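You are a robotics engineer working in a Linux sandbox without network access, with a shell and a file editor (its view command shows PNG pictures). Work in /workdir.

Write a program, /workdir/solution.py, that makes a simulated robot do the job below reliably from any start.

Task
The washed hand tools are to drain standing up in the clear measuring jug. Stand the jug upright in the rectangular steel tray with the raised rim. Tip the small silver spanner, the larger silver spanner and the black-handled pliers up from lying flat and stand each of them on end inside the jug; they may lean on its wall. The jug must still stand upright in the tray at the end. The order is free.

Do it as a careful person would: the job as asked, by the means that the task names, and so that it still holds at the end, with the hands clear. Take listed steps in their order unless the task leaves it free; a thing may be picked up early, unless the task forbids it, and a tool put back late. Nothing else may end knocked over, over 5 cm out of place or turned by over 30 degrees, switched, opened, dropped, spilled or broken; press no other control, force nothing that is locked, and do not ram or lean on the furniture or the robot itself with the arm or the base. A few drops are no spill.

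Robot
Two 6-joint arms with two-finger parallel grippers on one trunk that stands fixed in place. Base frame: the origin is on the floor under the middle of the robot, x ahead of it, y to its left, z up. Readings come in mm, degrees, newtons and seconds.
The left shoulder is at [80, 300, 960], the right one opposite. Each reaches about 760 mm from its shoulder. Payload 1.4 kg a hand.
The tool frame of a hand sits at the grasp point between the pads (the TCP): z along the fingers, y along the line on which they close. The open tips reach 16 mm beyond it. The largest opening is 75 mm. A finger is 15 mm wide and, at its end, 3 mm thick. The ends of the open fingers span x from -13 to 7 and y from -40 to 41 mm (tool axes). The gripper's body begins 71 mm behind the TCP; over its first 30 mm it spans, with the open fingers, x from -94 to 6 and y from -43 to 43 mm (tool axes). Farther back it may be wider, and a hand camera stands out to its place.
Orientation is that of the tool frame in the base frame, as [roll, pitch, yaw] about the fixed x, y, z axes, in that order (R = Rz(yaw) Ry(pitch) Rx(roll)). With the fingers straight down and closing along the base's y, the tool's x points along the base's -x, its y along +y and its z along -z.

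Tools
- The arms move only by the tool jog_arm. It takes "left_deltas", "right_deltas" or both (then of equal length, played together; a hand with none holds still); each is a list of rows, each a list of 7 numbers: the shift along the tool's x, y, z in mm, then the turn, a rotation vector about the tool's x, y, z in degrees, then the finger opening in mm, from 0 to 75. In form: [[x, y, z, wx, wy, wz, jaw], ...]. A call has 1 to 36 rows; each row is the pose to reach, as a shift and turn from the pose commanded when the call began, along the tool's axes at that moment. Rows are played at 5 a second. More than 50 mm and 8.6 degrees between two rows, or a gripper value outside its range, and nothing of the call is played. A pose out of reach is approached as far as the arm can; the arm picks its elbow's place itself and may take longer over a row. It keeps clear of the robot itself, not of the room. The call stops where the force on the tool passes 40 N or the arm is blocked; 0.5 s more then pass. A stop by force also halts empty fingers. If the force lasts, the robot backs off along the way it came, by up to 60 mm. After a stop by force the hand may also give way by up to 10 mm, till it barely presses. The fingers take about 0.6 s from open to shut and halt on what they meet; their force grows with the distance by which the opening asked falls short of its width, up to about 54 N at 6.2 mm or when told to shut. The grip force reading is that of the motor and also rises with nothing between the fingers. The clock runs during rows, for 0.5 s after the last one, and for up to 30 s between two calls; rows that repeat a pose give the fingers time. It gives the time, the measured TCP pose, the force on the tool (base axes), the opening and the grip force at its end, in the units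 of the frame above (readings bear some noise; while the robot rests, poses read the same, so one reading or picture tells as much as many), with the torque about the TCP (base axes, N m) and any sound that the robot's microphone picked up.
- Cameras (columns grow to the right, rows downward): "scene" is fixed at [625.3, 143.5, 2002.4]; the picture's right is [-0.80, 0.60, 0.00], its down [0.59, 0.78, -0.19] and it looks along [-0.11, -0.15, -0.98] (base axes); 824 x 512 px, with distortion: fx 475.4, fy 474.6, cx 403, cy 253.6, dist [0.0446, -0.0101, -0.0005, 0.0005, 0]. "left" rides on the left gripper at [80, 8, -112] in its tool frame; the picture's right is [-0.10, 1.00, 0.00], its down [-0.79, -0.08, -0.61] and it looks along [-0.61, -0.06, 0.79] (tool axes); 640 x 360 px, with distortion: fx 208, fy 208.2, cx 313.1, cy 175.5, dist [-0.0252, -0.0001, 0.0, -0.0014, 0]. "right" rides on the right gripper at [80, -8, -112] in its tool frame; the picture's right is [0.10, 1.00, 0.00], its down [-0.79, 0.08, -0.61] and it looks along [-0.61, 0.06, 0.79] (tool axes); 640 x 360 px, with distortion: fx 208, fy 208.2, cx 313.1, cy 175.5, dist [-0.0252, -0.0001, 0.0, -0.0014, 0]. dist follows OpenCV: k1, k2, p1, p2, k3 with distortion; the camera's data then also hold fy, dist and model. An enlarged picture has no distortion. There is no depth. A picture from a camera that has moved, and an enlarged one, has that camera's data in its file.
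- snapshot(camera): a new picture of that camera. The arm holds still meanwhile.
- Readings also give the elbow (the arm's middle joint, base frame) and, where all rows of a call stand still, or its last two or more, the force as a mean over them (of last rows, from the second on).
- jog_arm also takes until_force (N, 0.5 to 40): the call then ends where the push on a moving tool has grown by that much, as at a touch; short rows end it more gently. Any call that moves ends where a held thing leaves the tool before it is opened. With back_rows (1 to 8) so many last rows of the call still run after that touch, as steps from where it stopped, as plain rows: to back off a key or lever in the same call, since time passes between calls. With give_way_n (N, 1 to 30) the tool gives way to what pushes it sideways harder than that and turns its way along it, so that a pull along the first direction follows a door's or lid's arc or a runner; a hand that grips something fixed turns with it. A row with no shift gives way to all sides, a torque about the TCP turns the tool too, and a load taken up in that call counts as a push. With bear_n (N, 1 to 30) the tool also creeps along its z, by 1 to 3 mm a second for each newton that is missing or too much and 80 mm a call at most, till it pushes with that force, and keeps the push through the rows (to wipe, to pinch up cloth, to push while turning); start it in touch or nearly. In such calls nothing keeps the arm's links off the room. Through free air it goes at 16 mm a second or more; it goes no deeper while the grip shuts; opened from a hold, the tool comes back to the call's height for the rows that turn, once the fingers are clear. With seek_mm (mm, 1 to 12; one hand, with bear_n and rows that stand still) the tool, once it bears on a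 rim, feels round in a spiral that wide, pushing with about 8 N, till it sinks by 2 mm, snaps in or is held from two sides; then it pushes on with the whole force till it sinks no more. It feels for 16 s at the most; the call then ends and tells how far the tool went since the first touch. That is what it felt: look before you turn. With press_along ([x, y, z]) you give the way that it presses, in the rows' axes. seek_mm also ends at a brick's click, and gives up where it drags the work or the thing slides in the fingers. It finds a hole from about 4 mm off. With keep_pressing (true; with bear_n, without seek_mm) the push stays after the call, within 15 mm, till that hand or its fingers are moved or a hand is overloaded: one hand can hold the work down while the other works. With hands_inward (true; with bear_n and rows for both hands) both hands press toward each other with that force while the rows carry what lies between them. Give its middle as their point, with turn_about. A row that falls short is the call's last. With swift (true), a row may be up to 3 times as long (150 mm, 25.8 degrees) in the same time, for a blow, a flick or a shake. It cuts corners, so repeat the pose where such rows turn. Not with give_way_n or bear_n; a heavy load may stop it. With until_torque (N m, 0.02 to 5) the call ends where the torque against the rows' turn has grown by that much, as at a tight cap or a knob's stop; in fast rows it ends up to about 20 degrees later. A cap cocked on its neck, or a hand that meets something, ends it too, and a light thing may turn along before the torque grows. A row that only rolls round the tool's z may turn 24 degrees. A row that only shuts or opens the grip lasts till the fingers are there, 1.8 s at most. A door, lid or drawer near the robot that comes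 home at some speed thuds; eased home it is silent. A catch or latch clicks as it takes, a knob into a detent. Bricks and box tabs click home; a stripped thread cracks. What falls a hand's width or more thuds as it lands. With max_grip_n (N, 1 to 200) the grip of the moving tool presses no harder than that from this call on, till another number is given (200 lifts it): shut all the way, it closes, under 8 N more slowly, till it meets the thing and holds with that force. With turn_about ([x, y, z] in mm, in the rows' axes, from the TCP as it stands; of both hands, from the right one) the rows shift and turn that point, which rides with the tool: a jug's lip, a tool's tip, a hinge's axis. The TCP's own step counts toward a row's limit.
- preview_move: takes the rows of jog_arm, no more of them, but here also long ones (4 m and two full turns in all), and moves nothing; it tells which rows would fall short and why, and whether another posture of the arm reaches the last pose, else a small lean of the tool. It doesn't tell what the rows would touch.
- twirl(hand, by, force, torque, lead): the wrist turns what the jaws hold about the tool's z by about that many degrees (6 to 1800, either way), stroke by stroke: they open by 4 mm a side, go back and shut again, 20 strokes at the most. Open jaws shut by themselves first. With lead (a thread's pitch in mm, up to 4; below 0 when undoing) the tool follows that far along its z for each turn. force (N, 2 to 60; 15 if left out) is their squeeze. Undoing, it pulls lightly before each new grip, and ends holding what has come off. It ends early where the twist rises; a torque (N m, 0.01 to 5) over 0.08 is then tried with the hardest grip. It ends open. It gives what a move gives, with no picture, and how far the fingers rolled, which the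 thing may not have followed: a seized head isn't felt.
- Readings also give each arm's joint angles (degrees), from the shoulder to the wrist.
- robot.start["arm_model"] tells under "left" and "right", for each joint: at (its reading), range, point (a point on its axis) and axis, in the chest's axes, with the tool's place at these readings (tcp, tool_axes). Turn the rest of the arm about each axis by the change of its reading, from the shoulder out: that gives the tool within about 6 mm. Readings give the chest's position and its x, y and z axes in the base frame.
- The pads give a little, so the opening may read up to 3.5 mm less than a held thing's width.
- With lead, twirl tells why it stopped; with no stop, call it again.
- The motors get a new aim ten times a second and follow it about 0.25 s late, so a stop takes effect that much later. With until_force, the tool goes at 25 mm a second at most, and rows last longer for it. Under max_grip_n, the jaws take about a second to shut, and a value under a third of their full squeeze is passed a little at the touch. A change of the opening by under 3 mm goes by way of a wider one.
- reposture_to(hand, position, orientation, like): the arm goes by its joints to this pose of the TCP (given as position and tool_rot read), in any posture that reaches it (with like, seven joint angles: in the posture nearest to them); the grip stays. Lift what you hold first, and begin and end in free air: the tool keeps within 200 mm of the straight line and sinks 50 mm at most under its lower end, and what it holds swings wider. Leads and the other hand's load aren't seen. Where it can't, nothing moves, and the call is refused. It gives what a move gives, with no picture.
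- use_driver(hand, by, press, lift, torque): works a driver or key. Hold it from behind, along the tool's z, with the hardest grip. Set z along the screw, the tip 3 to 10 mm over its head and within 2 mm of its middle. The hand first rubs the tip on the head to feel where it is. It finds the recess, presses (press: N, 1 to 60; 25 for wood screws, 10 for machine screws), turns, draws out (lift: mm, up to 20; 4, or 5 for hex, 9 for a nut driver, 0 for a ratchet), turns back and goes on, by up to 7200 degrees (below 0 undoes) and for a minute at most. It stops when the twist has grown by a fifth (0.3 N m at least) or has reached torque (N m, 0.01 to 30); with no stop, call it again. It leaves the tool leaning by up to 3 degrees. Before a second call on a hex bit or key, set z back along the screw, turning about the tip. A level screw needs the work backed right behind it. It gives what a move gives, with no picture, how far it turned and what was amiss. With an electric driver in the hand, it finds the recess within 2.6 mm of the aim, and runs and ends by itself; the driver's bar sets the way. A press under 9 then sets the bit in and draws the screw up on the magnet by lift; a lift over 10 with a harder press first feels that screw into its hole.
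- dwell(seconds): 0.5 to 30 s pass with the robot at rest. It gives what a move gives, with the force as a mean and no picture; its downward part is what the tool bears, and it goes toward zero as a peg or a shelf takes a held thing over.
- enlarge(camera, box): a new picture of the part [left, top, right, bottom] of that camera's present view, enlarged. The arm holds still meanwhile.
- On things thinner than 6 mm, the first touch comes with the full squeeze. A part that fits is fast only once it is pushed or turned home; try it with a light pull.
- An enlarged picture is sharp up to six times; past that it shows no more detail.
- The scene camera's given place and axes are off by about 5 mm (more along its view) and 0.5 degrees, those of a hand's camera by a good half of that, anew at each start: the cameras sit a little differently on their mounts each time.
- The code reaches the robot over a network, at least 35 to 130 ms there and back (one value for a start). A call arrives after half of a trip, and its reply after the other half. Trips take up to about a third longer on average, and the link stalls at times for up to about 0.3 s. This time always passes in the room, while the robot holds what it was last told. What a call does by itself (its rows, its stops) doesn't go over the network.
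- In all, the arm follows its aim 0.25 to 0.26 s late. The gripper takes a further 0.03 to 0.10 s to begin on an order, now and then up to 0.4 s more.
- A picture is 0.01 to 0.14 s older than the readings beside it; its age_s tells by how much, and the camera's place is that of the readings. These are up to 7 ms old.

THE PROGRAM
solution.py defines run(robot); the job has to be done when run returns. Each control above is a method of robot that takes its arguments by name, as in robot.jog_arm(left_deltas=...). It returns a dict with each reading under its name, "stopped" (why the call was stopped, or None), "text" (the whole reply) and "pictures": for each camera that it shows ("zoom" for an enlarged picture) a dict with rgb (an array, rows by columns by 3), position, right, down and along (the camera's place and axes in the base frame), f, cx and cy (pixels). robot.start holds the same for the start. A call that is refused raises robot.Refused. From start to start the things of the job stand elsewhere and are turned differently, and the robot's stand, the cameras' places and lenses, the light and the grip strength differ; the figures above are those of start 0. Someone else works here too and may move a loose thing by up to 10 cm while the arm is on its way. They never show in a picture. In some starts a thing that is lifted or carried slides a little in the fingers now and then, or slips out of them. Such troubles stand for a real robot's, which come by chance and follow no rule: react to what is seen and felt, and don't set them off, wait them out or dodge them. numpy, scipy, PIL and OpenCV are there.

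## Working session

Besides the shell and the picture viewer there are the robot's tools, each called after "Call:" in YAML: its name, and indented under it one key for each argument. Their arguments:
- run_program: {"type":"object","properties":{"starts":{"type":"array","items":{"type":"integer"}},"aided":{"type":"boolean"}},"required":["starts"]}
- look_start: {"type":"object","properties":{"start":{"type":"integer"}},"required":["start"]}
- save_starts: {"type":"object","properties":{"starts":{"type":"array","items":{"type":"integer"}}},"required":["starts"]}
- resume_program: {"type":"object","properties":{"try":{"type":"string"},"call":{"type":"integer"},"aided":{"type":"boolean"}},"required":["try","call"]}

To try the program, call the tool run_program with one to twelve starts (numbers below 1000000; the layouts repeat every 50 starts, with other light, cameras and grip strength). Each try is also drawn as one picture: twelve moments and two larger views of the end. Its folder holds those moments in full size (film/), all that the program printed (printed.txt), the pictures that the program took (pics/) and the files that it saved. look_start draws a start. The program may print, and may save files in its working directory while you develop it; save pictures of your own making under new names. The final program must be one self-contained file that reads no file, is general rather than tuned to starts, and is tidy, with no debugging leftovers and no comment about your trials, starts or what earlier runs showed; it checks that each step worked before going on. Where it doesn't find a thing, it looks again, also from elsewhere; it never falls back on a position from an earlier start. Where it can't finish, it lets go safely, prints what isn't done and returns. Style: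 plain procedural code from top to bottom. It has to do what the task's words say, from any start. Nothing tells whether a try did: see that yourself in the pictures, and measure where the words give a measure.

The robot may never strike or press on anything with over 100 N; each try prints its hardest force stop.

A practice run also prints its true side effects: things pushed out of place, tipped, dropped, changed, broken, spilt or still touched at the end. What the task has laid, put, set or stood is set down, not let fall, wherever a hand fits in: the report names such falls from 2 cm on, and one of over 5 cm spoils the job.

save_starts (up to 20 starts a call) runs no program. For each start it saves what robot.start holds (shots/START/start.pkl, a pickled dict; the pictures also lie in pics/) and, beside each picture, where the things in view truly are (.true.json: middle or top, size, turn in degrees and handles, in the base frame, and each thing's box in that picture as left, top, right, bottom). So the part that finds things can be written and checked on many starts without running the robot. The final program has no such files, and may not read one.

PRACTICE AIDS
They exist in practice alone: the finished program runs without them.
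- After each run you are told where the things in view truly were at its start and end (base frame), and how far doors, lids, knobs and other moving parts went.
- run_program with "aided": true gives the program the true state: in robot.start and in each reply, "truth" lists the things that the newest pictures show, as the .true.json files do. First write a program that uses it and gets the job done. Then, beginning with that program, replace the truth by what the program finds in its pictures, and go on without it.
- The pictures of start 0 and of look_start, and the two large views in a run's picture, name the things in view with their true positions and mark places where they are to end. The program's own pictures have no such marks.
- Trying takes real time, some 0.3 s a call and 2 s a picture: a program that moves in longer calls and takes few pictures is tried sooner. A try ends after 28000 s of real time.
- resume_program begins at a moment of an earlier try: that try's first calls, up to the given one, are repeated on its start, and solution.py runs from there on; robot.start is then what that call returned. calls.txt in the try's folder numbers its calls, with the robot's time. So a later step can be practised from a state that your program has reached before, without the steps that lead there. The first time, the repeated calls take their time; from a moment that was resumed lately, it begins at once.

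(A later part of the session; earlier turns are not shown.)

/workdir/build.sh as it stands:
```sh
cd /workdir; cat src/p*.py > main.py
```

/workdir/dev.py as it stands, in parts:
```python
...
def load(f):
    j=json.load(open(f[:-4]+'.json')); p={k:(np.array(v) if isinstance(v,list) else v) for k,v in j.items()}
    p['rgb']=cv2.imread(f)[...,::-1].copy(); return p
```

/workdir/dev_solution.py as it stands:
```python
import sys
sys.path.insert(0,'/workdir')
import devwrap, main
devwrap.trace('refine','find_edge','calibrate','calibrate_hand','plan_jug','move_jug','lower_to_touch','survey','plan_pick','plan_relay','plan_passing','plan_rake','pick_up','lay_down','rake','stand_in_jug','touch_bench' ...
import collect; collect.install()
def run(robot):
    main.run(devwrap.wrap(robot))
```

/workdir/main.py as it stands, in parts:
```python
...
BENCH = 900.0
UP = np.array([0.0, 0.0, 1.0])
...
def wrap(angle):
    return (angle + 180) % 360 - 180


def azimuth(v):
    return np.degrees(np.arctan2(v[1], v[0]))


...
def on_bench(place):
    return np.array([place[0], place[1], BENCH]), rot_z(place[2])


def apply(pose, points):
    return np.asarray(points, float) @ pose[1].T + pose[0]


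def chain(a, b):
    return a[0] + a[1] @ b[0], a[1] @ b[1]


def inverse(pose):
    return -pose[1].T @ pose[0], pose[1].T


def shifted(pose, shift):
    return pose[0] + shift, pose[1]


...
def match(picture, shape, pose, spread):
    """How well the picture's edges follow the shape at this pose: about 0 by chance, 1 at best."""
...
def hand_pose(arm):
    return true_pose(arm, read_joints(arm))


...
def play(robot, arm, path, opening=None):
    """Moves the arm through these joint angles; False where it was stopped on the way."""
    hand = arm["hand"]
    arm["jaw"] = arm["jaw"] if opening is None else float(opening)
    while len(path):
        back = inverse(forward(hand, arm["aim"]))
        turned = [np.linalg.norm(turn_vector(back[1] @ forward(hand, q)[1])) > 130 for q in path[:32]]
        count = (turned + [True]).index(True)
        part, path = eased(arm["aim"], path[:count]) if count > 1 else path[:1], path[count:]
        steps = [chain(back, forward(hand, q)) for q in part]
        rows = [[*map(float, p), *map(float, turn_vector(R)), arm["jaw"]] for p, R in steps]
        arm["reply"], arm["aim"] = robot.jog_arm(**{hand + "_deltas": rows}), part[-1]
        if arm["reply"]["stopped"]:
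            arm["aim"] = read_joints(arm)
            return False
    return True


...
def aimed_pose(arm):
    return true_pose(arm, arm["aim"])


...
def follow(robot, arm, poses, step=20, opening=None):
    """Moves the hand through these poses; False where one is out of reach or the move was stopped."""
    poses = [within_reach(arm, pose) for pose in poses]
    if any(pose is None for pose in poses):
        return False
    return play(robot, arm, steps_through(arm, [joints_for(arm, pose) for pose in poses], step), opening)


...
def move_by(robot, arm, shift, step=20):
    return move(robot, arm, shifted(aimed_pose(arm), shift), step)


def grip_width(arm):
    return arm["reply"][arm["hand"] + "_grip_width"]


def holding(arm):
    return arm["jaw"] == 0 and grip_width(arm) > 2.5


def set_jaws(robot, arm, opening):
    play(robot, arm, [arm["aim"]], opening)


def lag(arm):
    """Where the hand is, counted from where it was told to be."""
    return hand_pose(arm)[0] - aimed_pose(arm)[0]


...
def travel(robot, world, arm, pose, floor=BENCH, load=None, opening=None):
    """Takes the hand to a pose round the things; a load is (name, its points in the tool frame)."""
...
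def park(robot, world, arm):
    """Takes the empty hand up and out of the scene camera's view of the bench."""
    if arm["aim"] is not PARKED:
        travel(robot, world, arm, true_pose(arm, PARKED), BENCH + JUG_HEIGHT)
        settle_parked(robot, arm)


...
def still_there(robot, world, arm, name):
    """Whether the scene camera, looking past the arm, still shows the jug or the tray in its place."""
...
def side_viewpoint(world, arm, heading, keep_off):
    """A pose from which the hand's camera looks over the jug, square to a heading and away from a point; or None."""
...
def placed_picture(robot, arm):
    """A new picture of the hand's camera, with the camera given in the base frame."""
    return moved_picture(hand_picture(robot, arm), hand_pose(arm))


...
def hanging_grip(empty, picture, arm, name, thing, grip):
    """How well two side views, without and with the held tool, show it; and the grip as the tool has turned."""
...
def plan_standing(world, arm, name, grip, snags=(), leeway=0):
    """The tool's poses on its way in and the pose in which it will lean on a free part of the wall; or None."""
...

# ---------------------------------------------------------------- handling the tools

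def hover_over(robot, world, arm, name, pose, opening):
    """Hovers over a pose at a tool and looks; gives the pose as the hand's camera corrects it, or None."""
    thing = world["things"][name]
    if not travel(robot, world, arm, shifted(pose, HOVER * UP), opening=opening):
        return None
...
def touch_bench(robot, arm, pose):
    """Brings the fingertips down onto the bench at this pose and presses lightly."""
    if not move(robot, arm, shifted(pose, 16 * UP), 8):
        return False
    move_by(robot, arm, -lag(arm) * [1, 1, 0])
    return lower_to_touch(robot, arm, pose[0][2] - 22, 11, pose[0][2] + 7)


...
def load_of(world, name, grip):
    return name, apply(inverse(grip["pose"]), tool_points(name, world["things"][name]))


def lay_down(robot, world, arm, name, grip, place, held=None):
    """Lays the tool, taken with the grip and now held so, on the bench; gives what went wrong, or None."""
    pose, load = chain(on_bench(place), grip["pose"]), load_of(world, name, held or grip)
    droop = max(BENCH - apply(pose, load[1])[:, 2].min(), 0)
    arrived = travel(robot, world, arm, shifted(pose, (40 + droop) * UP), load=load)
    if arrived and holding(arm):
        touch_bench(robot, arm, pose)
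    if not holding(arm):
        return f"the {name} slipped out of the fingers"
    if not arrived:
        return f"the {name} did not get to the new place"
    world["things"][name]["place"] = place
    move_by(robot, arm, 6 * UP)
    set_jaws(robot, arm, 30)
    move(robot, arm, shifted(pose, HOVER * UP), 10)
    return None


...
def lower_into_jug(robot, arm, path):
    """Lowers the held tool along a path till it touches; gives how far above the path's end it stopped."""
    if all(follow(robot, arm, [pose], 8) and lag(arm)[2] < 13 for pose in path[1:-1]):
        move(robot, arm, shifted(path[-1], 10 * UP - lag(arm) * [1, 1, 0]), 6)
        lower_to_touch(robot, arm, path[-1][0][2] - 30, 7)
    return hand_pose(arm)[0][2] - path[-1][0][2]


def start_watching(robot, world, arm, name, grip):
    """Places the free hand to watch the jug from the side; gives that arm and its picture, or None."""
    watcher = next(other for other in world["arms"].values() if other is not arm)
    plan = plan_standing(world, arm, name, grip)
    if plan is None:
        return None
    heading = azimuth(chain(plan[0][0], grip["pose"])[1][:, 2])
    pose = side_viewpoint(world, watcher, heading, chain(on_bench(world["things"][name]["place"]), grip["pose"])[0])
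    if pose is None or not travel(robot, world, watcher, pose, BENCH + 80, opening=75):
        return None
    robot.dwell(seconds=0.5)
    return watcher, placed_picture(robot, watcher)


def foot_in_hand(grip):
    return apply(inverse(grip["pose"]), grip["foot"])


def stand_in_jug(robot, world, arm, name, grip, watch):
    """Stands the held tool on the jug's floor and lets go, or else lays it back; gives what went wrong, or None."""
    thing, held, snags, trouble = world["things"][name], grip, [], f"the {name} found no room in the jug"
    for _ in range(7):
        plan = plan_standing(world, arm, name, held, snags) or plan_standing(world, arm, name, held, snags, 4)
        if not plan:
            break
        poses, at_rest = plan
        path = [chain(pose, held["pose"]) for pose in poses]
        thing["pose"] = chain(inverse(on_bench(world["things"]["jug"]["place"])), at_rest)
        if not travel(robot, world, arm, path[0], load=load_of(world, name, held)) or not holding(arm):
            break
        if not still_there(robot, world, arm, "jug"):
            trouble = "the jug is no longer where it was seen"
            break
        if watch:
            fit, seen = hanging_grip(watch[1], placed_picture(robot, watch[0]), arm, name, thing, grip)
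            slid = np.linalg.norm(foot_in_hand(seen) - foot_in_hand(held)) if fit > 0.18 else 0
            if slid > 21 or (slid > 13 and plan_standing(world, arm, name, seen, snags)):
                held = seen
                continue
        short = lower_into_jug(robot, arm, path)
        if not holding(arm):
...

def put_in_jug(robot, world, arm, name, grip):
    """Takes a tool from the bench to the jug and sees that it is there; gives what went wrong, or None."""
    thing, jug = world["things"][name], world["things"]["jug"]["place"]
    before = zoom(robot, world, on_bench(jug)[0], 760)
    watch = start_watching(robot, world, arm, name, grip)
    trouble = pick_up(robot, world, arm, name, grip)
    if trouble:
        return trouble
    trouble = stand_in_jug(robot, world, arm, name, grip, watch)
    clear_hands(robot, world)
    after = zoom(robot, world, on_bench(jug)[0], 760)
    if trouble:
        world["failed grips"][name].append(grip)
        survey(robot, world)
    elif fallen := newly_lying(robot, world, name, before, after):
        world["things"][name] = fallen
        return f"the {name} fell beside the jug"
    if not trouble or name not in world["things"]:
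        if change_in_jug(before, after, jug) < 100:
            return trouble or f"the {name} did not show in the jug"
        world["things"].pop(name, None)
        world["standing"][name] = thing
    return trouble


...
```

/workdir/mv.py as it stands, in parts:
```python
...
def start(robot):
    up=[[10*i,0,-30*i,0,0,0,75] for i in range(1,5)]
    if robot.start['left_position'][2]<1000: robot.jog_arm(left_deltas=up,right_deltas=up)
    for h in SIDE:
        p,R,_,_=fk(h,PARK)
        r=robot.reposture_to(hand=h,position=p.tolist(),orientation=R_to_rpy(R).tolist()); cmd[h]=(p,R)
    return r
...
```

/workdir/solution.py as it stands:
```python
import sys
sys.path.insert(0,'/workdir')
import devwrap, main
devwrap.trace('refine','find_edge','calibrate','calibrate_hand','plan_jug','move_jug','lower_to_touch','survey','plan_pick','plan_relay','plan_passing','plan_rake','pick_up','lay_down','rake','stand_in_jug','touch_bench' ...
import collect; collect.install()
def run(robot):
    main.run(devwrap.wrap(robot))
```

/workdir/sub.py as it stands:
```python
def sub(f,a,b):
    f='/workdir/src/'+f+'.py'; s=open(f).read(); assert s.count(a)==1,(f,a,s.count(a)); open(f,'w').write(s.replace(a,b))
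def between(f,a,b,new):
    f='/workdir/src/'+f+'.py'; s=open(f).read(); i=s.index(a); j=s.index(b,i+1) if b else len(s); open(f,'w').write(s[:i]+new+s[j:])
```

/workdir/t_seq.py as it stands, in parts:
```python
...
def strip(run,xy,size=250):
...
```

```bash
cd /workdir; awk '/  #296 /,/  #330 /' runs/045_start33/log.txt | cut -c1-260; echo ------; awk '/  #176 /,/  #204 /' runs/045_start33/log.txt | cut -c1-230
```

```text
  #296 snapshot right jug[512,108,976]y-83t0z904 small[509,119,960]y51t133z906 large[512,83,993]y-114t77z906 pliers[500,140,1182]y-96t103z1091 tray[505,107,909]y-60t0z900
SIDE pliers fit 0.35 turn [-0.9 -0.9 -0.3] foot moved 2 tilt plan 102 est 103 true 103 [ 1.   7.6 -0.9]
  #297 t435.2 l n7 err [ 6.8  2. -14.4] [0.9 3.3 1.1] at [ 485.9 157.1 1222.5] F[5.9, 3.4, 1.9] w9.6/0 g51.6 
  #298 t437.0 l n6 err [ 0.6 1.3 -7.1] [0.3 2.3 0.9] at [ 480.8 149.5 1216.8] F[-5.1, -2.8, -6.2] w9.6/0 g51.6 
  #299 t438.8 l n6 err [ 0.9 2.7 -5.7] [0.3 2.2 0.7] at [ 481.5 143.1 1205.5] F[0.5, 1.2, -0.5] w9.6/0 g52.1 
  #300 t440.6 l n6 err [ 2.6  2.8 -10.7] [0.6 2.7 0.9] at [ 484.8 135.3 1186.5] F[4.7, 2.2, 1.0] w9.5/0 g52.2 
  #301 t442.6 l n7 err [ 0.  2.7 -7.7] [0.7 2.2 0.5] at [ 482.9 127.7 1175.6] F[-5.1, -0.7, -4.9] w9.5/0 g51.7 
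  #302 t444.6 l n7 err [ 0.4  2. -10. ] [0.6 2.6 0.7] at [ 484.3 119.2 1158.3] F[3.2, 1.6, 1.0] w9.5/0 g51.5 
  #303 t446.6 l n7 err [-0.4 3.3 -9.1] [0.6 2.4 0.7] at [ 486.2 104.7 1143.6] F[2.6, 1.2, 0.2] w9.5/0 g52.5 
  #304 t448.6 l n7 err [ 1.1  2.7 -13.8] [0.8 3. 0.7] at [ 487.3 104.6 1124.1] F[4.1, 1.2, -0.1] w9.5/0 g51.6 
  #305 t450.4 l n6 err [ 3.3 2. -9.5] [0.5 1.4 0.7] at [ 489.3 104.5 1113.8] F[10.9, 2.3, 4.7] w9.5/0 g52.1 
  #306 t452.2 l n6 err [ 4.5 2.7 -5.9] [0.7 0.2 0.7] at [ 490.5 104.8 1102.3] F[5.7, 1.2, 1.7] w9.5/0 g51.5 
  #307 t453.9 l n6 err [ 5.4 2.9 -3.8] [ 0.8 -0.3 0.8] at [ 491.4 105.7 1089.6] F[7.0, 1.6, 2.9] w9.5/0 g52.2 
  #308 t455.8 l n6 err [ 3.2 -0.5 8.4] [-0.6 -1.7 -0.2] at [ 489.1 102.7 1087.1] F[3.9, 0.9, 4.1] w9.5/0 g52.6 
  #309 t456.5 l n1 err [ 4.7 -1.7 12.7] [-1. -2.5 -0.4] at [ 487.4 102.8 1085.6] F[4.3, 1.4, 3.6] w9.5/0 g51.7 
  #310 t457.3 l n1 err [ 3.7 -3. 15.6] [-1.5 -2.9 -0.7] at [ 486.2 101.3 1085.1] F[5.0, 0.5, 4.6] w9.5/0 g51.7 
  #311 t458.1 l n1 err [ 3.1 -4.1 18.5] [-2. -3.2 -1.1] at [ 485.4 100.4 1083.8] F[4.2, 1.0, 4.9] w9.5/0 g51.7 
lower_to_touch(left 1033.02 7) -> True [0.0s]
lower_into_jug(left ..) -> 20.81 [0.1s]
  #312 t464.7 l n30 err [ 1.9 -0.6 -8.6] [0.9 2.5 1.3] at [ 480.9 154.7 1243.2] F[-3.6, -2.2, -5.1] w9.5/0 g52.2 
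  #313 t469.9 l n30 err [17.5 15.4 14. ] [ -1.2  6.2 -19.1] at [ 514.1  92.9 1270.7] F[5.0, -3.5, 5.5] w9.5/0 g52.2  ('left hand out of reach, approached as far as the arm can', 'row 22 (row 22: the arm would meet the other arm; short by 5.0 mm and 3.0 degrees
  #314 enlarge scene jug[510,103,976]y-81t0z904 small[506,115,960]y53t133z906 large[510,78,993]y-112t77z906 pliers[510,118,1199]y-179t82z1108 tray[505,107,909]y-60t0z900
refine(pic jug [512.8 114.9 277.1]) -> (0.39,[512.1 112.3 278.6]) [0.0s]
still_there(left jug) -> True [0.0s]
  #315 snapshot right jug[510,103,976]y-81t0z904 small[506,115,960]y53t133z906 large[510,78,993]y-112t77z906 pliers[510,118,1199]y-179t82z1108 tray[505,107,909]y-60t0z900
SIDE pliers fit 0.25 turn [ 6.8 19.   0.7] foot moved 47 tilt plan 91 est 72 true 82 [ 1.5  8.6 -7.8]
  #316 t472.2 l n20 err [32.2 -2.5 2.4] [ 7.9 6.5 57.4] at [ 528.5  79.6 1255.5] F[-2.9, 0.5, -2.7] w9.5/0 g51.6  ('left hand out of reach, approached as far as the arm can', 'row 5 (row 5: the arm is stretched; short by 5.0 mm and 3.0 degrees)')
  #317 enlarge scene jug[510,103,976]y-81t0z904 small[506,115,960]y53t133z906 large[510,78,993]y-112t77z906 pliers[522,103,1185]y173t76z1095 tray[505,107,909]y-60t0z900
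refine(pic jug [512.8 114.9 277.1]) -> (0.00,[512.8 114.9 277.1]) [0.0s]
still_there(left jug) -> False [0.0s]
  #318 t473.5 l n32 err [ -24. -349.2 288.3] [-76.9 -53.1 74.5] at [ 528.2  78.3 1257.6] F[-2.6, 1.9, -3.4] w9.5/0 g51.7  ('left hand out of reach, approached as far as the arm can', "row 2 (row 2: the arm can't take that pose from this posture; short by 9.0 m
  #319 t474.9 l n9 err [ -21.6 -348.  320.9] [-76.1 -53.8 75.1] at [ 530.2  80.2 1257.4] F[-0.9, -0.6, 0.1] w9.5/0 g52.0  ('left hand out of reach, approached as far as the arm can', 'row 4 (row 4: the arm is stretched; short by 7.0 mm and 0.0 degrees)')
lower_to_touch(left 894.76 11 923.76) -> True [0.0s]
touch_bench(left ([559.4 428.9 916.8],.)) -> True [0.0s]
  #320 t475.7 l n1 err [ -20.4 -350.  300.2] [-74.3 -53.2 75.3] at [ 531.9  77.1 1242.7] F[3.8, -2.2, 2.1] w9.5/0 g52.2 
  #321 t476.7 l n1 err [ -18.9 -350.9 308.7] [-76.1 -53.8 74.9] at [ 533.4  77.4 1251. ] F[0.8, -1.3, -0.9] w29.3/30 g0.1  ('heard', 'thud')
  #322 t478.7 l n7 err [ -41.2 -345.4 297.5] [-77.7 -54.5 74.3] at [ 511.6  82.3 1262.5] F[2.1, -0.8, 1.7] w29.3/30 g0.1 
lay_down(left pliers grip(a16 b0 [-65.8  38.5  16.8]) [608.7 487.1 80. ] grip(a16 b0 [-61.1  39.8  17.2])) -> None [0.1s]
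stand_in_jug(left pliers grip(a16 b0 [-65.8  38.5  16.8]) (right,pic)) -> the jug is no longer where it was seen [1.4s]
  #323 t480.1 l n26 err [ 264.3 -510.3 157. ] [ -9.1 -56. -34.6] at [ 493.2  64.6 1244.6] F[4.3, -1.7, 4.0] w29.3/30 g0.1  ('left hand out of reach, approached as far as the arm can', 'row 4 (row 4: the arm would meet the other arm; short by 14.0 mm and 4.0 de
  #324 t481.9 l n12 err [ 325.7 -461.1 133. ] [ 8.8 -48.7 -55. ] at [ 474.1  81.2 1225.6] F[5.1, -0.7, 4.6] w29.3/30 g0.0  ('left hand out of reach, approached as far as the arm can', 'row 6 (row 6: the arm would meet the other arm; short by 7.0 mm and 4.0 deg
  #325 reposture_to 
  #326 t489.9 r n27 err [-0.5 -0.1 -0.6] [ 0.4 0.3 -0.1] at [ 148.1 -550.7 1082.8] F[2.5, -2.7, 3.0] w74.9/75 g0.1 
  #327 reposture_to 
  #328 enlarge scene jug[511,106,976]y-80t0z904 small[508,116,960]y52t133z906 large[502,86,991]y-148t74z905 pliers[505,113,986]y122t58z906
  #329 enlarge scene jug[511,106,976]y-80t0z904 small[508,116,960]y52t133z906 large[502,86,991]y-148t74z905 pliers[505,113,986]y122t58z906
refine(pic tray [504.6 100. 119.9] False) -> (0.79,[504.6 99.9 119.9]) [0.0s]
  #330 enlarge scene jug[511,106,976]y-80t0z904 small[508,116,960]y52t133z906 large[502,86,991]y-148t74z905 pliers[505,113,986]y122t58z906
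------
  #176 t249.2 l n12 err [ 0. -0.3 -1.8] [-0.1 0.4 -0.3] at [ 477.7 100.3 1219.2] F[4.9, -4.9, 6.5] w13.6/0 g52.2 
  #177 enlarge scene jug[512,108,976]y-83t0z904 small[502,117,1166]y26t107z1097 large[505,426,904]y-91t1z898 pliers[588,496,905]y80t0z898 tray[505,107,909]y-60t0z900
refine(pic jug [512.3 114.7 277.3]) -> (0.61,[512.5 114.9 277. ]) [0.0s]
still_there(left jug) -> True [0.1s]
  #178 snapshot right jug[512,108,976]y-83t0z904 small[502,117,1166]y26t107z1097 large[505,426,904]y-91t1z898 pliers[588,496,905]y80t0z898 tray[505,107,909]y-60t0z900
SIDE small fit 0.52 turn [ 6.2 -5.8  4. ] foot moved 12 tilt plan 101 est 106 true 107 [ 0.2  6.7 -5.4]
  #179 t251.5 l n6 err [-1.8 0.3 -0.1] [ 0.6 0.2 -0.2] at [ 483.  103.4 1208. ] F[2.3, -4.9, 4.0] w13.6/0 g52.3 
  #180 t253.5 l n7 err [ 0.1 -2.4 -6.6] [ 1.2 1. -0.2] at [ 486.3 101.7 1185.9] F[3.4, -5.2, 4.1] w13.6/0 g52.0 
  #181 t255.3 l n6 err [-2.2 -0.1 0.9] [ 0.5 -0.1 -0.3] at [ 491.  106.8 1179.9] F[-2.5, 1.6, -2.2] w13.6/0 g51.6 
  #182 t257.1 l n6 err [-1.8 -0.5 0.2] [ 0.3 0. -0.4] at [ 498.6 109.6 1165.6] F[-1.0, 0.4, -0.5] w13.6/0 g52.0 
  #183 t259.1 l n7 err [-1.8 -0.9 1.1] [ 0.3 0. -0.1] at [ 505.7 112.1 1152.2] F[-3.2, 2.8, -2.3] w13.6/0 g52.0 
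  #184 t261.1 l n7 err [-2.5 0.5 -1.1] [ 0.3 0.3 -0.3] at [ 512.2 116.3 1135.1] F[-4.4, 3.4, -4.0] w13.6/0 g52.5 
  #185 t263.1 l n7 err [-2.6 -0.9 0.7] [ 0.2 0. -0.2] at [ 519.5 118.1 1122.5] F[-2.1, 1.0, -0.8] w13.6/0 g52.3 
  #186 t265.1 l n7 err [-2.6 0.2 2.9] [ 0.2 -0.2 0. ] at [ 526.7 122.3 1109.7] F[-2.6, 1.3, -1.9] w13.6/0 g52.0 
  #187 t267.1 l n7 err [ 0.3 -1.8 -8.1] [ 0.7 1. -0. ] at [ 530.9 120.6 1083.2] F[1.9, -1.9, 0.4] w13.6/0 g51.9 
  #188 t268.9 l n6 err [-0.3 -1.1 -7.9] [0.8 1.1 0. ] at [ 532.1 121.8 1068.2] F[8.4, -6.7, 3.6] w13.6/0 g52.0 
  #189 t270.6 l n6 err [-0.2 -1.7 -8.7] [0.8 1.1 0. ] at [ 533.2 122.2 1053.4] F[5.1, -4.2, 3.4] w13.6/0 g52.0 
  #190 t272.4 l n6 err [-0.9 -1.3 -7.9] [0.8 1. 0. ] at [ 533.5 122.7 1038.8] F[3.6, -3.8, 1.1] w13.6/0 g51.8 
  #191 t273.2 l n1 err [-0.5 -1.5 -2.5] [0.5 0.2 0. ] at [ 536.2 124.5 1039.2] F[8.2, -7.2, 5.0] w13.6/0 g52.0 
  #192 t274.0 l n1 err [-0.5 -1.6 1.1] [ 0.4 -0.  0. ] at [ 536.4 124.4 1038.6] F[3.5, -4.8, 3.8] w13.6/0 g51.5 
  #193 t274.8 l n1 err [ 0.6 -1.7 4.6] [ 0.3 -0.5 0. ] at [ 537.1 124.6 1037.7] F[4.4, -3.9, 4.6] w13.6/0 g52.0 
  #194 t275.6 l n1 err [ 0.8 -1.2 8.4] [ 0.1 -1.1 -0. ] at [ 537.  124.8 1038.4] F[4.2, -3.0, 5.1] w13.6/0 g51.8 
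lower_to_touch(left 1001.62 7) -> True [0.0s]
lower_into_jug(left ..) -> 6.73 [0.1s]
  #195 t277.0 l n1 err [ 0.7 -1.6 8.7] [ 0.1 -1.1 -0.1] at [ 536.7 124. 1038.4] F[1.5, -1.0, 0.9] w27.3/28 g0.1 
  #196 t277.8 l n1 err [-0.7 -0.5 1.4] [-0.1 -0.6 -0.2] at [ 536.  125.5 1044.7] F[-4.5, 2.5, -2.0] w27.3/28 g0.1 
  #197 t280.2 l n9 err [ 2.4 0. -9.8] [ 0.1 1. -0.1] at [ 518.9 117.3 1051.4] F[0.6, 1.3, -2.5] w27.3/28 g0.1 
  #198 t283.0 l n11 err [ 1.6 -0.9 -6.5] [ 0.1 0.7 -0.1] at [ 518.3 116.8 1135.3] F[-4.8, 4.8, -5.4] w27.3/28 g0.0 
stand_in_jug(left small spanner grip(a30 b0 [-52.    0.   16.4]) (right,pic)) -> None [0.7s]
  #199 t288.6 l n25 err [ 0.3 0.2 -0.7] [-0.  0.3 -0.1] at [ 154.1 550.3 1088.6] F[2.4, 1.1, 3.8] w27.3/28 g0.1 
  #200 reposture_to 
  #201 t295.7 r n28 err [ 3.8 -1.5 -0.1] [ 0.2 -0.3 0.9] at [ 220.9 -537.5 1151.8] F[1.8, -0.8, 3.6] w74.9/75 g0.1 
  #202 t298.6 r n11 err [ 1.4 -0.3 1.9] [-0.3 -0.4 0.7] at [ 149.8 -551.1 1085.6] F[-2.4, -0.1, 1.2] w74.9/75 g0.1 
  #203 reposture_to 
  #204 enlarge scene jug[512,108,976]y-83t0z904 small[509,119,960]y51t133z906 large[505,426,904]y-91t1z898 pliers[588,496,905]y80t0z898
```

View /workdir/runs/045_start33/film.png

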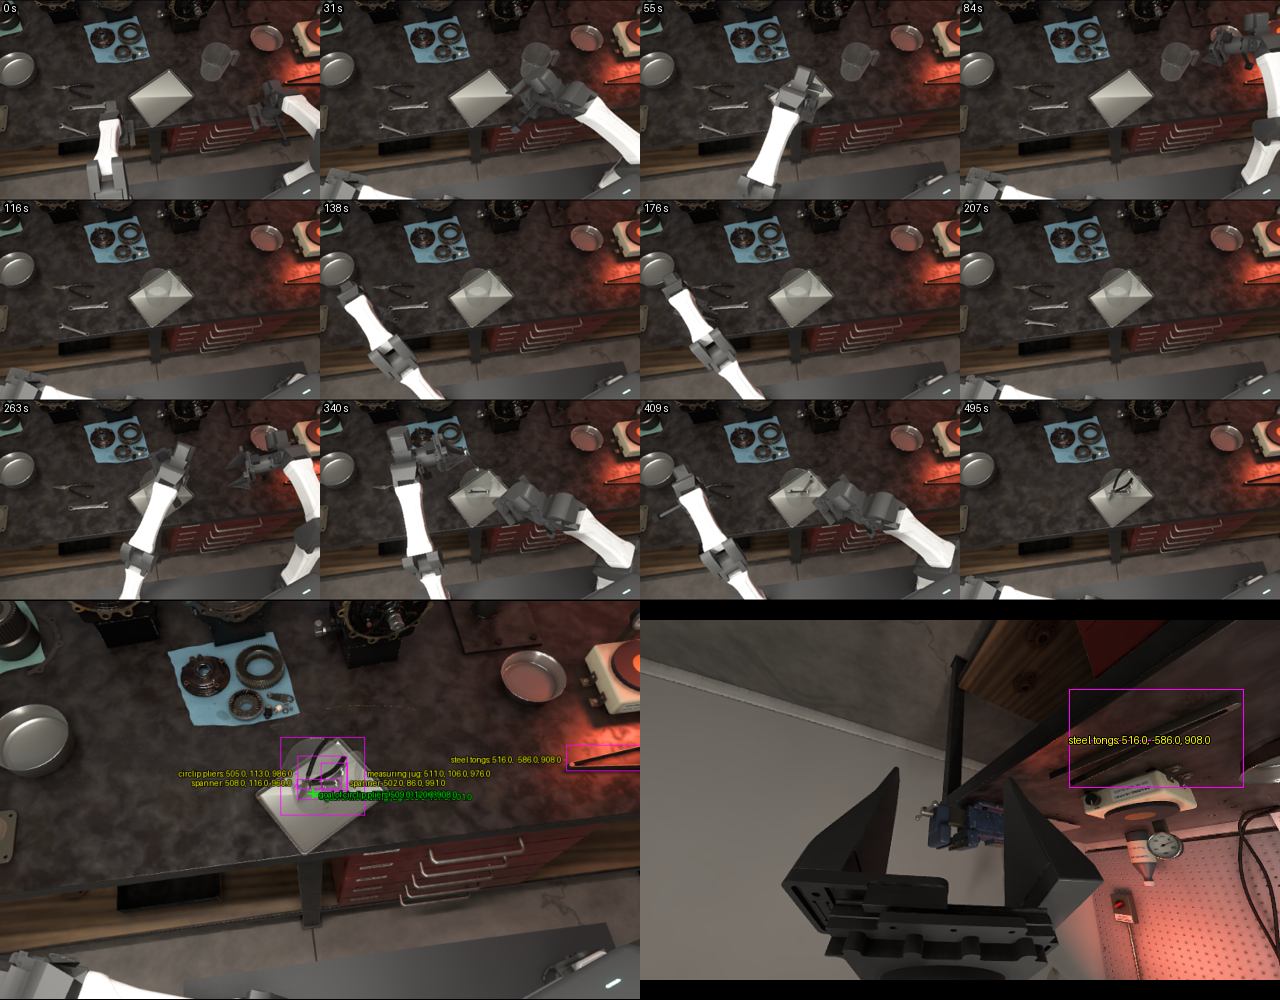

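```bash
cd /workdir; for f in runs/0[2-4]*/log.txt; do n=$(grep -c "out of reach, appr" $f); [ $n -gt 0 ] && echo $f $n && grep "out of reach, appr" $f | head -3 | sed 's/F\[.*approached as far as the arm can//' | cut -c1-250; done; ls runs/0[2-4]*/log.txt | wc -l; grep -c "out of reach" runs/04[4]*/calls.txt runs/03[13]*/calls.txt; grep -h "#313 " runs/045_start33/log.txt; sed -n 310,316p runs/045_start33/calls.txt | cut -c1-400
```

```text
runs/045_start33/log.txt 6
  #313 t469.9 l n30 err [17.5 15.4 14. ] [ -1.2  6.2 -19.1] at [ 514.1  92.9 1270.7] ', 'row 22 (row 22: the arm would meet the other arm; short by 5.0 mm and 3.0 degrees)')
  #316 t472.2 l n20 err [32.2 -2.5 2.4] [ 7.9 6.5 57.4] at [ 528.5  79.6 1255.5] ', 'row 5 (row 5: the arm is stretched; short by 5.0 mm and 3.0 degrees)')
  #318 t473.5 l n32 err [ -24. -349.2 288.3] [-76.9 -53.1 74.5] at [ 528.2  78.3 1257.6] ', "row 2 (row 2: the arm can't take that pose from this posture; short by 9.0 mm and 1.0 degrees)")
71
runs/044_start30/calls.txt:0
runs/044_start31/calls.txt:0
runs/044_start32/calls.txt:0
runs/044_start33/calls.txt:0
runs/044_start34/calls.txt:0
runs/031_start20/calls.txt:0
runs/031_start21/calls.txt:0
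runs/031_start22/calls.txt:0
runs/031_start23/calls.txt:0
runs/031_start24/calls.txt:0
runs/033_start25/calls.txt:0
runs/033_start26/calls.txt:0
runs/033_start27/calls.txt:0
runs/033_start28/calls.txt:0
runs/033_start29/calls.txt:0
  #313 t469.9 l n30 err [17.5 15.4 14. ] [ -1.2  6.2 -19.1] at [ 514.1  92.9 1270.7] F[5.0, -3.5, 5.5] w9.5/0 g52.2  ('left hand out of reach, approached as far as the arm can', 'row 22 (row 22: the arm would meet the other arm; short by 5.0 mm and 3.0 degrees)')
310 457.3 s jog_arm
311 458.1 s jog_arm
312 464.7 s jog_arm
313 469.9 s jog_arm
314 470.1 s enlarge
315 470.2 s snapshot
316 472.2 s jog_arm
```

```bash
cd /workdir; cat collect.py | cut -c1-260; python - <<'E'
import re,glob,numpy as np
R={}
for f in sorted(glob.glob('runs/0[2-4]*/log.txt')):
    if int(f[5:8])<28: continue
    for l in open(f):
        m=re.match(r'SIDE (\w+) fit (\S+) turn \[(.*?)\] foot moved (\d+) tilt plan (\d+) est (\d+) true (\d+)',l)
        if m: R.setdefault(m[1],[]).append((float(m[2]),*map(float,m[3].split()),*map(int,m.groups()[3:])))
for k,v in R.items():
    v=np.array(v); ok=v[:,0]>0.18; v=v[ok]
    print(k,len(ok),ok.sum(),'plan-true sd %.1f mean %.1f'%((v[:,5]-v[:,7]).std(),(v[:,5]-v[:,7]).mean()),'est-true sd %.1f mean %.1f'%((v[:,6]-v[:,7]).std(),(v[:,6]-v[:,7]).mean()),'fit',np.percentile(v[:,0],[5,50]).round(2))
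    if k=='small': print(sorted((int(a-c),int(b-c),int(d)) for a,b,c,d in v[:,[5,6,7,4]]))
E
```

```text
"""dev: logs and saves the side views"""
import pickle, numpy as np, main, devwrap
from main import *
def install(save=True):
    f=main.hanging_grip; h=main.put_in_jug; sw=main.start_watching; ch=main.clear_hands; S={'n':0}; D={}
    def slim(p): return {k:v for k,v in p.items() if k!='edges'}
    def f2(empty,picture,arm,name,thing,grip):
        fit,seen=f(empty,picture,arm,name,thing,grip); T=devwrap.truth(S['r'].last).get(name.split()[0]); H=hand_pose(arm)
        P0,P=chain(H,inverse(grip['pose'])),chain(H,inverse(seen['pose'])); tilt=lambda P: np.degrees(np.arccos(P[1][2,2]))
        c=[0,(18 if name=='pliers' else 0)*(-1 if thing['flipped'] else 1),4]
        devwrap.log(f"SIDE {name.split()[0]} fit {fit:.2f} turn {turn_vector(seen['pose'][1].T@grip['pose'][1])} foot moved {np.linalg.norm(foot_in_hand(seen)-foot_in_hand(grip)):.0f} tilt plan {tilt(P0):.0f} est {tilt(P):.0f} true {T and T['tilt']}",T and (np
        D.setdefault('tops',[]).append(dict(empty=slim(empty),picture=slim(picture),arm={k:arm[k] for k in('hand','offsets','shift','jaw')}|{'reply':{k:v for k,v in arm['reply'].items() if k not in('pictures','truth')}},name=name,thing=dict(thing),grip=grip,tr
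        return fit,seen
    def sw2(*a):
        r=S['w']=sw(*a); devwrap.log('WATCH',r and hand_pose(r[0])[0]); return r
    def h2(robot,world,arm,name,grip):
        D.clear(); S['r']=robot; j=world['things']['jug']['place'].copy()
        D.update(name=name,jug=j,thing=dict(world['things'][name]),tray=world['things']['tray']['place'].copy(),scene_before=slim(zoom(robot,world,on_bench(j)[0],600)))
        r=h(robot,world,arm,name,grip); D['result']=r; D['scene_after']=slim(zoom(robot,world,on_bench(j)[0],600)); D['truth_after']=devwrap.truth(robot.last)
        S['n']+=1
        if save and (r or S['n']<2): pickle.dump(D,open(f"side{S['n']}.pkl",'wb'))
        return r
    main.hanging_grip=f2; main.put_in_jug=h2; main.start_watching=sw2
small 50 49 plan-true sd 1.1 mean -1.1 est-true sd 1.2 mean -0.6 fit [0.26 0.41]
[(-6, -1, 12), (-3, -2, 3), (-3, -1, 4), (-2, -3, 1), (-2, -2, 1), (-2, -1, 2), (-2, -1, 2), (-2, -1, 3), (-2, -1, 3), (-2, 0, 5), (-2, 0, 5), (-2, 0, 5), (-2, 3, 12), (-1, -3, 3), (-1, -2, 0), (-1, -2, 1), (-1, -1, 0), (-1, -1, 0), (-1, -1, 0), (-1, -1, 1), (-1, -1, 1), (-1, -1, 1), (-1, -1, 1), (-1, -1, 1), (-1, -1, 1), (-1, 0, 2), (-1, 0, 2), (-1, 0, 2), (-1, 0, 3), (-1, 0, 3), (-1, 0, 3), (-1, 0, 3), (-1, 1, 5), (-1, 1, 5), (-1, 1, 6), (0, -3, 5), (0, -2, 4), (0, -1, 1), (0, -1, 1), (0, 0, 0), (0, 0, 0), (0, 0, 0), (0, 0, 1), (0, 0, 2), (0, 1, 0), (0, 1, 1), (0, 1, 1), (1, -3, 8), (1, 1, 1)]
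large 53 50 plan-true sd 4.2 mean -0.1 est-true sd 4.2 mean 0.8 fit [0.2  0.32]
pliers 67 66 plan-true sd 5.6 mean 0.3 est-true sd 3.2 mean -0.5 fit [0.29 0.47]
```

```bash
cd /workdir; python - <<'E'
from sub import *
sub('p4','''    """Moves the arm through these joint angles; False where it was stopped on the way."""''','''    """Moves the arm through these joint angles; False where it was stopped on the way or fell short."""''')
sub('p4','''        if arm["reply"]["stopped"]:''','''        if arm["reply"]["stopped"] or "out of reach" in arm["reply"]["text"]:''')
sub('p8','''    arrived = travel(robot, world, arm, shifted(pose, (40 + droop) * UP), load=load)
    if arrived and holding(arm):
        touch_bench(robot, arm, pose)
    if not holding(arm):''','''    arrived = travel(robot, world, arm, shifted(pose, (40 + droop) * UP), load=load)
    arrived = arrived and holding(arm) and touch_bench(robot, arm, pose)
    if not holding(arm):''')
between('p8','def start_watching','def put_in_jug','''def start_watching(robot, world, arm, name, grip):
    """Places the free hand to watch the jug from the side; gives that arm, its picture and the heading, or None."""
    watcher = next(other for other in world["arms"].values() if other is not arm)
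    plan = plan_standing(world, arm, name, grip)
    if plan is None:
        return None
    heading = azimuth(chain(plan[0][0], grip["pose"])[1][:, 2])
    pose = side_viewpoint(world, watcher, heading, chain(on_bench(world["things"][name]["place"]), grip["pose"])[0])
    if pose is None or not travel(robot, world, watcher, pose, BENCH + 80, opening=75):
        park(robot, world, watcher)
        return None
    robot.dwell(seconds=0.5)
    return {"arm": watcher, "empty": placed_picture(robot, watcher), "heading": heading}


def foot_in_hand(grip):
    return apply(inverse(grip["pose"]), grip["foot"])


def watched_grip(robot, world, arm, name, grip, held, watch):
    """The grip as the watching hand sees it, where the tool has turned in the fingers; else the one held so far."""
    if watch is None:
        return held
    fit, seen = hanging_grip(watch["empty"], placed_picture(robot, watch["arm"]), arm, name, world["things"][name], grip)
    slid = np.linalg.norm(foot_in_hand(seen) - foot_in_hand(held)) if fit > 0.18 else 0
    return seen if slid > 21 or (slid > (9 if held is grip else 13) and plan_standing(world, arm, name, seen)) else held


def stand_in_jug(robot, world, arm, name, grip, watch):
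    """Stands the held tool on the jug's floor and lets go, or else lays it back; gives what went wrong, or None."""
    thing, held, snags, trouble = world["things"][name], grip, [], f"the {name} found no room in the jug"
    for _ in range(7):
        plan = plan_standing(world, arm, name, held, snags) or plan_standing(world, arm, name, held, snags, 4)
        if not plan:
            break
        poses, at_rest = plan
        path = [chain(pose, held["pose"]) for pose in poses]
        thing["pose"] = chain(inverse(on_bench(world["things"]["jug"]["place"])), at_rest)
        if watch and abs(wrap(azimuth(path[0][1][:, 2]) - watch["heading"])) > 40:
            park(robot, world, watch["arm"])
            watch = None
        if not travel(robot, world, arm, path[0], load=load_of(world, name, held)) or not holding(arm):
            break
        if not still_there(robot, world, arm, "jug"):
            trouble = "the jug is no longer where it was seen"
            break
        planned, held = held, watched_grip(robot, world, arm, name, grip, held, watch)
        if held is not planned:
            continue
        short = lower_into_jug(robot, arm, path)
        if not holding(arm):
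            break
        if short < 16 + 7 * len(snags):
            set_jaws(robot, arm, grip_width(arm) + 14)
            move_by(robot, arm, (lag(arm)[2] + 5) * UP)
            move_by(robot, arm, -28 * aimed_pose(arm)[1][:, 2], 6)
            move_by(robot, arm, 80 * UP, 12)
            return None
        snags.append(poses[-1])
        follow(robot, arm, [pose for pose in path[::-1] if pose[0][2] > hand_pose(arm)[0][2]] or path[:1], 10)
        held = watched_grip(robot, world, arm, name, grip, held, watch)
    if not holding(arm):
        return f"the {name} slipped out of the fingers"
    return lay_down(robot, world, arm, name, grip, thing["place"], held) or trouble


''')
E
sed -i "s/r and hand_pose(r\[0\])\[0\]/r and hand_pose(r['arm'])[0]/" collect.py
sh build.sh; awk 'length>120' main.py
python - <<'E'
import pickle,glob,re,numpy as np
s=pickle.load(open(sorted(glob.glob('/workdir/shots/*/start.pkl'))[0],'rb')); print(s.keys()); print(s['text'][:1500])
R={}
for f in sorted(glob.glob('/workdir/runs/0[2-4]*/log.txt')):
    if int(f[14:17])<28: continue
    for l in open(f):
        m=re.match(r'SIDE (\w+) fit (\S+) turn \[(.*?)\] foot moved (\d+) tilt plan (\d+) est (\d+) true (\d+)',l)
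        if m and float(m[2])>.18 and 9<int(m[4])<=13: print(f[14:26],l.strip())
E
grep -h "^lay_down" -B3 runs/04[035]*/log.txt | grep "^touch_bench" | sed 's/.*->//' | cut -c1-6 | sort | uniq -c;  grep -h "^touch_bench" runs/0[234]*/log.txt | sed 's/.*->//' | cut -c1-6 | sort | uniq -c
```

```text
    fit, seen = hanging_grip(watch["empty"], placed_picture(robot, watch["arm"]), arm, name, world["things"][name], grip)
dict_keys(['stopped', 'text', 'clock', 'left_position', 'left_tool_rot', 'left_force', 'left_moment', 'left_grip_width', 'left_gripper_force', 'left_joint angles', 'left_elbow', 'right_position', 'right_tool_rot', 'right_force', 'right_moment', 'right_grip_width', 'right_gripper_force', 'right_joint angles', 'right_elbow', 'chest position', 'chest axes', 'pictures', 'arm_model'])
clock: 0.0
left_position: [306.7, 302.1, 885.1]
left_tool_rot: [179.6, 0.3, -180.0]
left_force: [1.2, -0.7, 0.4]
left_moment: [0.0, -0.02, 0.03]
left_grip_width: 75.0
left_gripper_force: 0.0
left_joint angles: [-0.2, 7.8, 0.0, 118.3, 53.5, 90.4, -0.2]
left_elbow: [117.8, 303.1, 1224.4]
right_position: [306.1, -302.4, 884.5]
right_tool_rot: [-179.6, 0.2, -180.0]
right_force: [-0.3, -0.2, -0.7]
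right_moment: [-0.01, -0.03, 0.02]
right_grip_width: 75.1
right_gripper_force: 0.0
right_joint angles: [-0.2, 7.9, 0.0, 118.4, 53.5, 90.4, -0.3]
right_elbow: [116.5, -297.6, 1221.7]
chest position: [0.1, 0.1, 960.0]
chest axes: [[1.0, 0.0, 0.0], [0.0, 1.0, 0.0], [0.0, 0.0, 1.0]]
028_start52/ SIDE small fit 0.34 turn [ 6.2 -5.4  2.3] foot moved 12 tilt plan 97 est 102 true 99 [ 3.5  7.7 -1.9]
028_start52/ SIDE pliers fit 0.48 turn [-9.8  2.5 -2.5] foot moved 11 tilt plan 93 est 91 true 93 [ 8.4  3.3 -0.4]
028_start69/ SIDE large fit 0.33 turn [-0.5 -5.1 -0.2] foot moved 13 tilt plan 99 est 104 true 105 [ 0.2 -3.4 -5. ]
029_start153 SIDE pliers fit 0.41 turn [-12.7  -7.2  -2.5] foot moved 13 tilt plan 95 est 102 true 96 [-2.5  2.7 -6.5]
038_start29/ SIDE large fit 0.26 turn [-0.5 -4.7 -0.2] foot moved 11 tilt plan 102 est 107 true 106 [  3.5 -10.7   2.3]
040_start75/ SIDE pliers fit 0.44 turn [ 8.7  2.3 -0.1] foot moved 10 tilt plan 75 est 72 true 75 [ 4.9 -2.3  2.9]
040_start76/ SIDE pliers fit 0.41 turn [6.3 3.1 0.8] foot moved 11 tilt plan 95 est 92 true 95 [-2.1 -6.6 -0.3]
043_start200 SIDE pliers fit 0.50 turn [ 7.4  2.6 -0.1] foot moved 10 tilt plan 75 est 72 true 75 [13.9 -1.4  0. ]
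043_start202 SIDE large fit 0.37 turn [-1.3 -3.9 -0.5] foot moved 10 tilt plan 96 est 100 true 99 [ 0.3  3.5 -5.2]
043_start204 SIDE pliers fit 0.46 turn [-8.2  3.4 -0.9] foot moved 13 tilt plan 85 est 82 true 84 [7.2 6.5 1.1]
043_start208 SIDE pliers fit 0.48 turn [ 7.1  3.  -0.1] foot moved 11 tilt plan 84 est 81 true 83 [1.7 1.4 0.3]
043_start209 SIDE pliers fit 0.50 turn [7.7 3.1 0.9] foot moved 12 tilt plan 91 est 88 true 90 [  9.  -12.6   2.3]
045_start33/ SIDE small fit 0.52 turn [ 6.2 -5.8  4. ] foot moved 12 tilt plan 101 est 106 true 107 [ 0.2  6.7 -5.4]
    497  True 
```

```bash
cd /workdir; python - <<'E'
from sub import *
sub('p8','''    fit, seen = hanging_grip(watch["empty"], placed_picture(robot, watch["arm"]), arm, name, world["things"][name], grip)
''','''    picture = placed_picture(robot, watch["arm"])
    fit, seen = hanging_grip(watch["empty"], picture, arm, name, world["things"][name], grip)
''')
sub('p8','''(slid > (9 if held is grip else 13) and plan_standing''','''(slid > LEAST_SLIDE[name] and plan_standing''')
sub('p8','''# ---------------------------------------------------------------- handling the tools

''','''# ---------------------------------------------------------------- handling the tools

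LEAST_SLIDE = {"small spanner": 9, "large spanner": 9, "pliers": 13}


''')
E
sh build.sh; awk 'length>120' main.py; python -m pyflakes main.py 2>/dev/null; python -c "import main"; cp dev_solution.py solution.py
```

```text
(no output)
```

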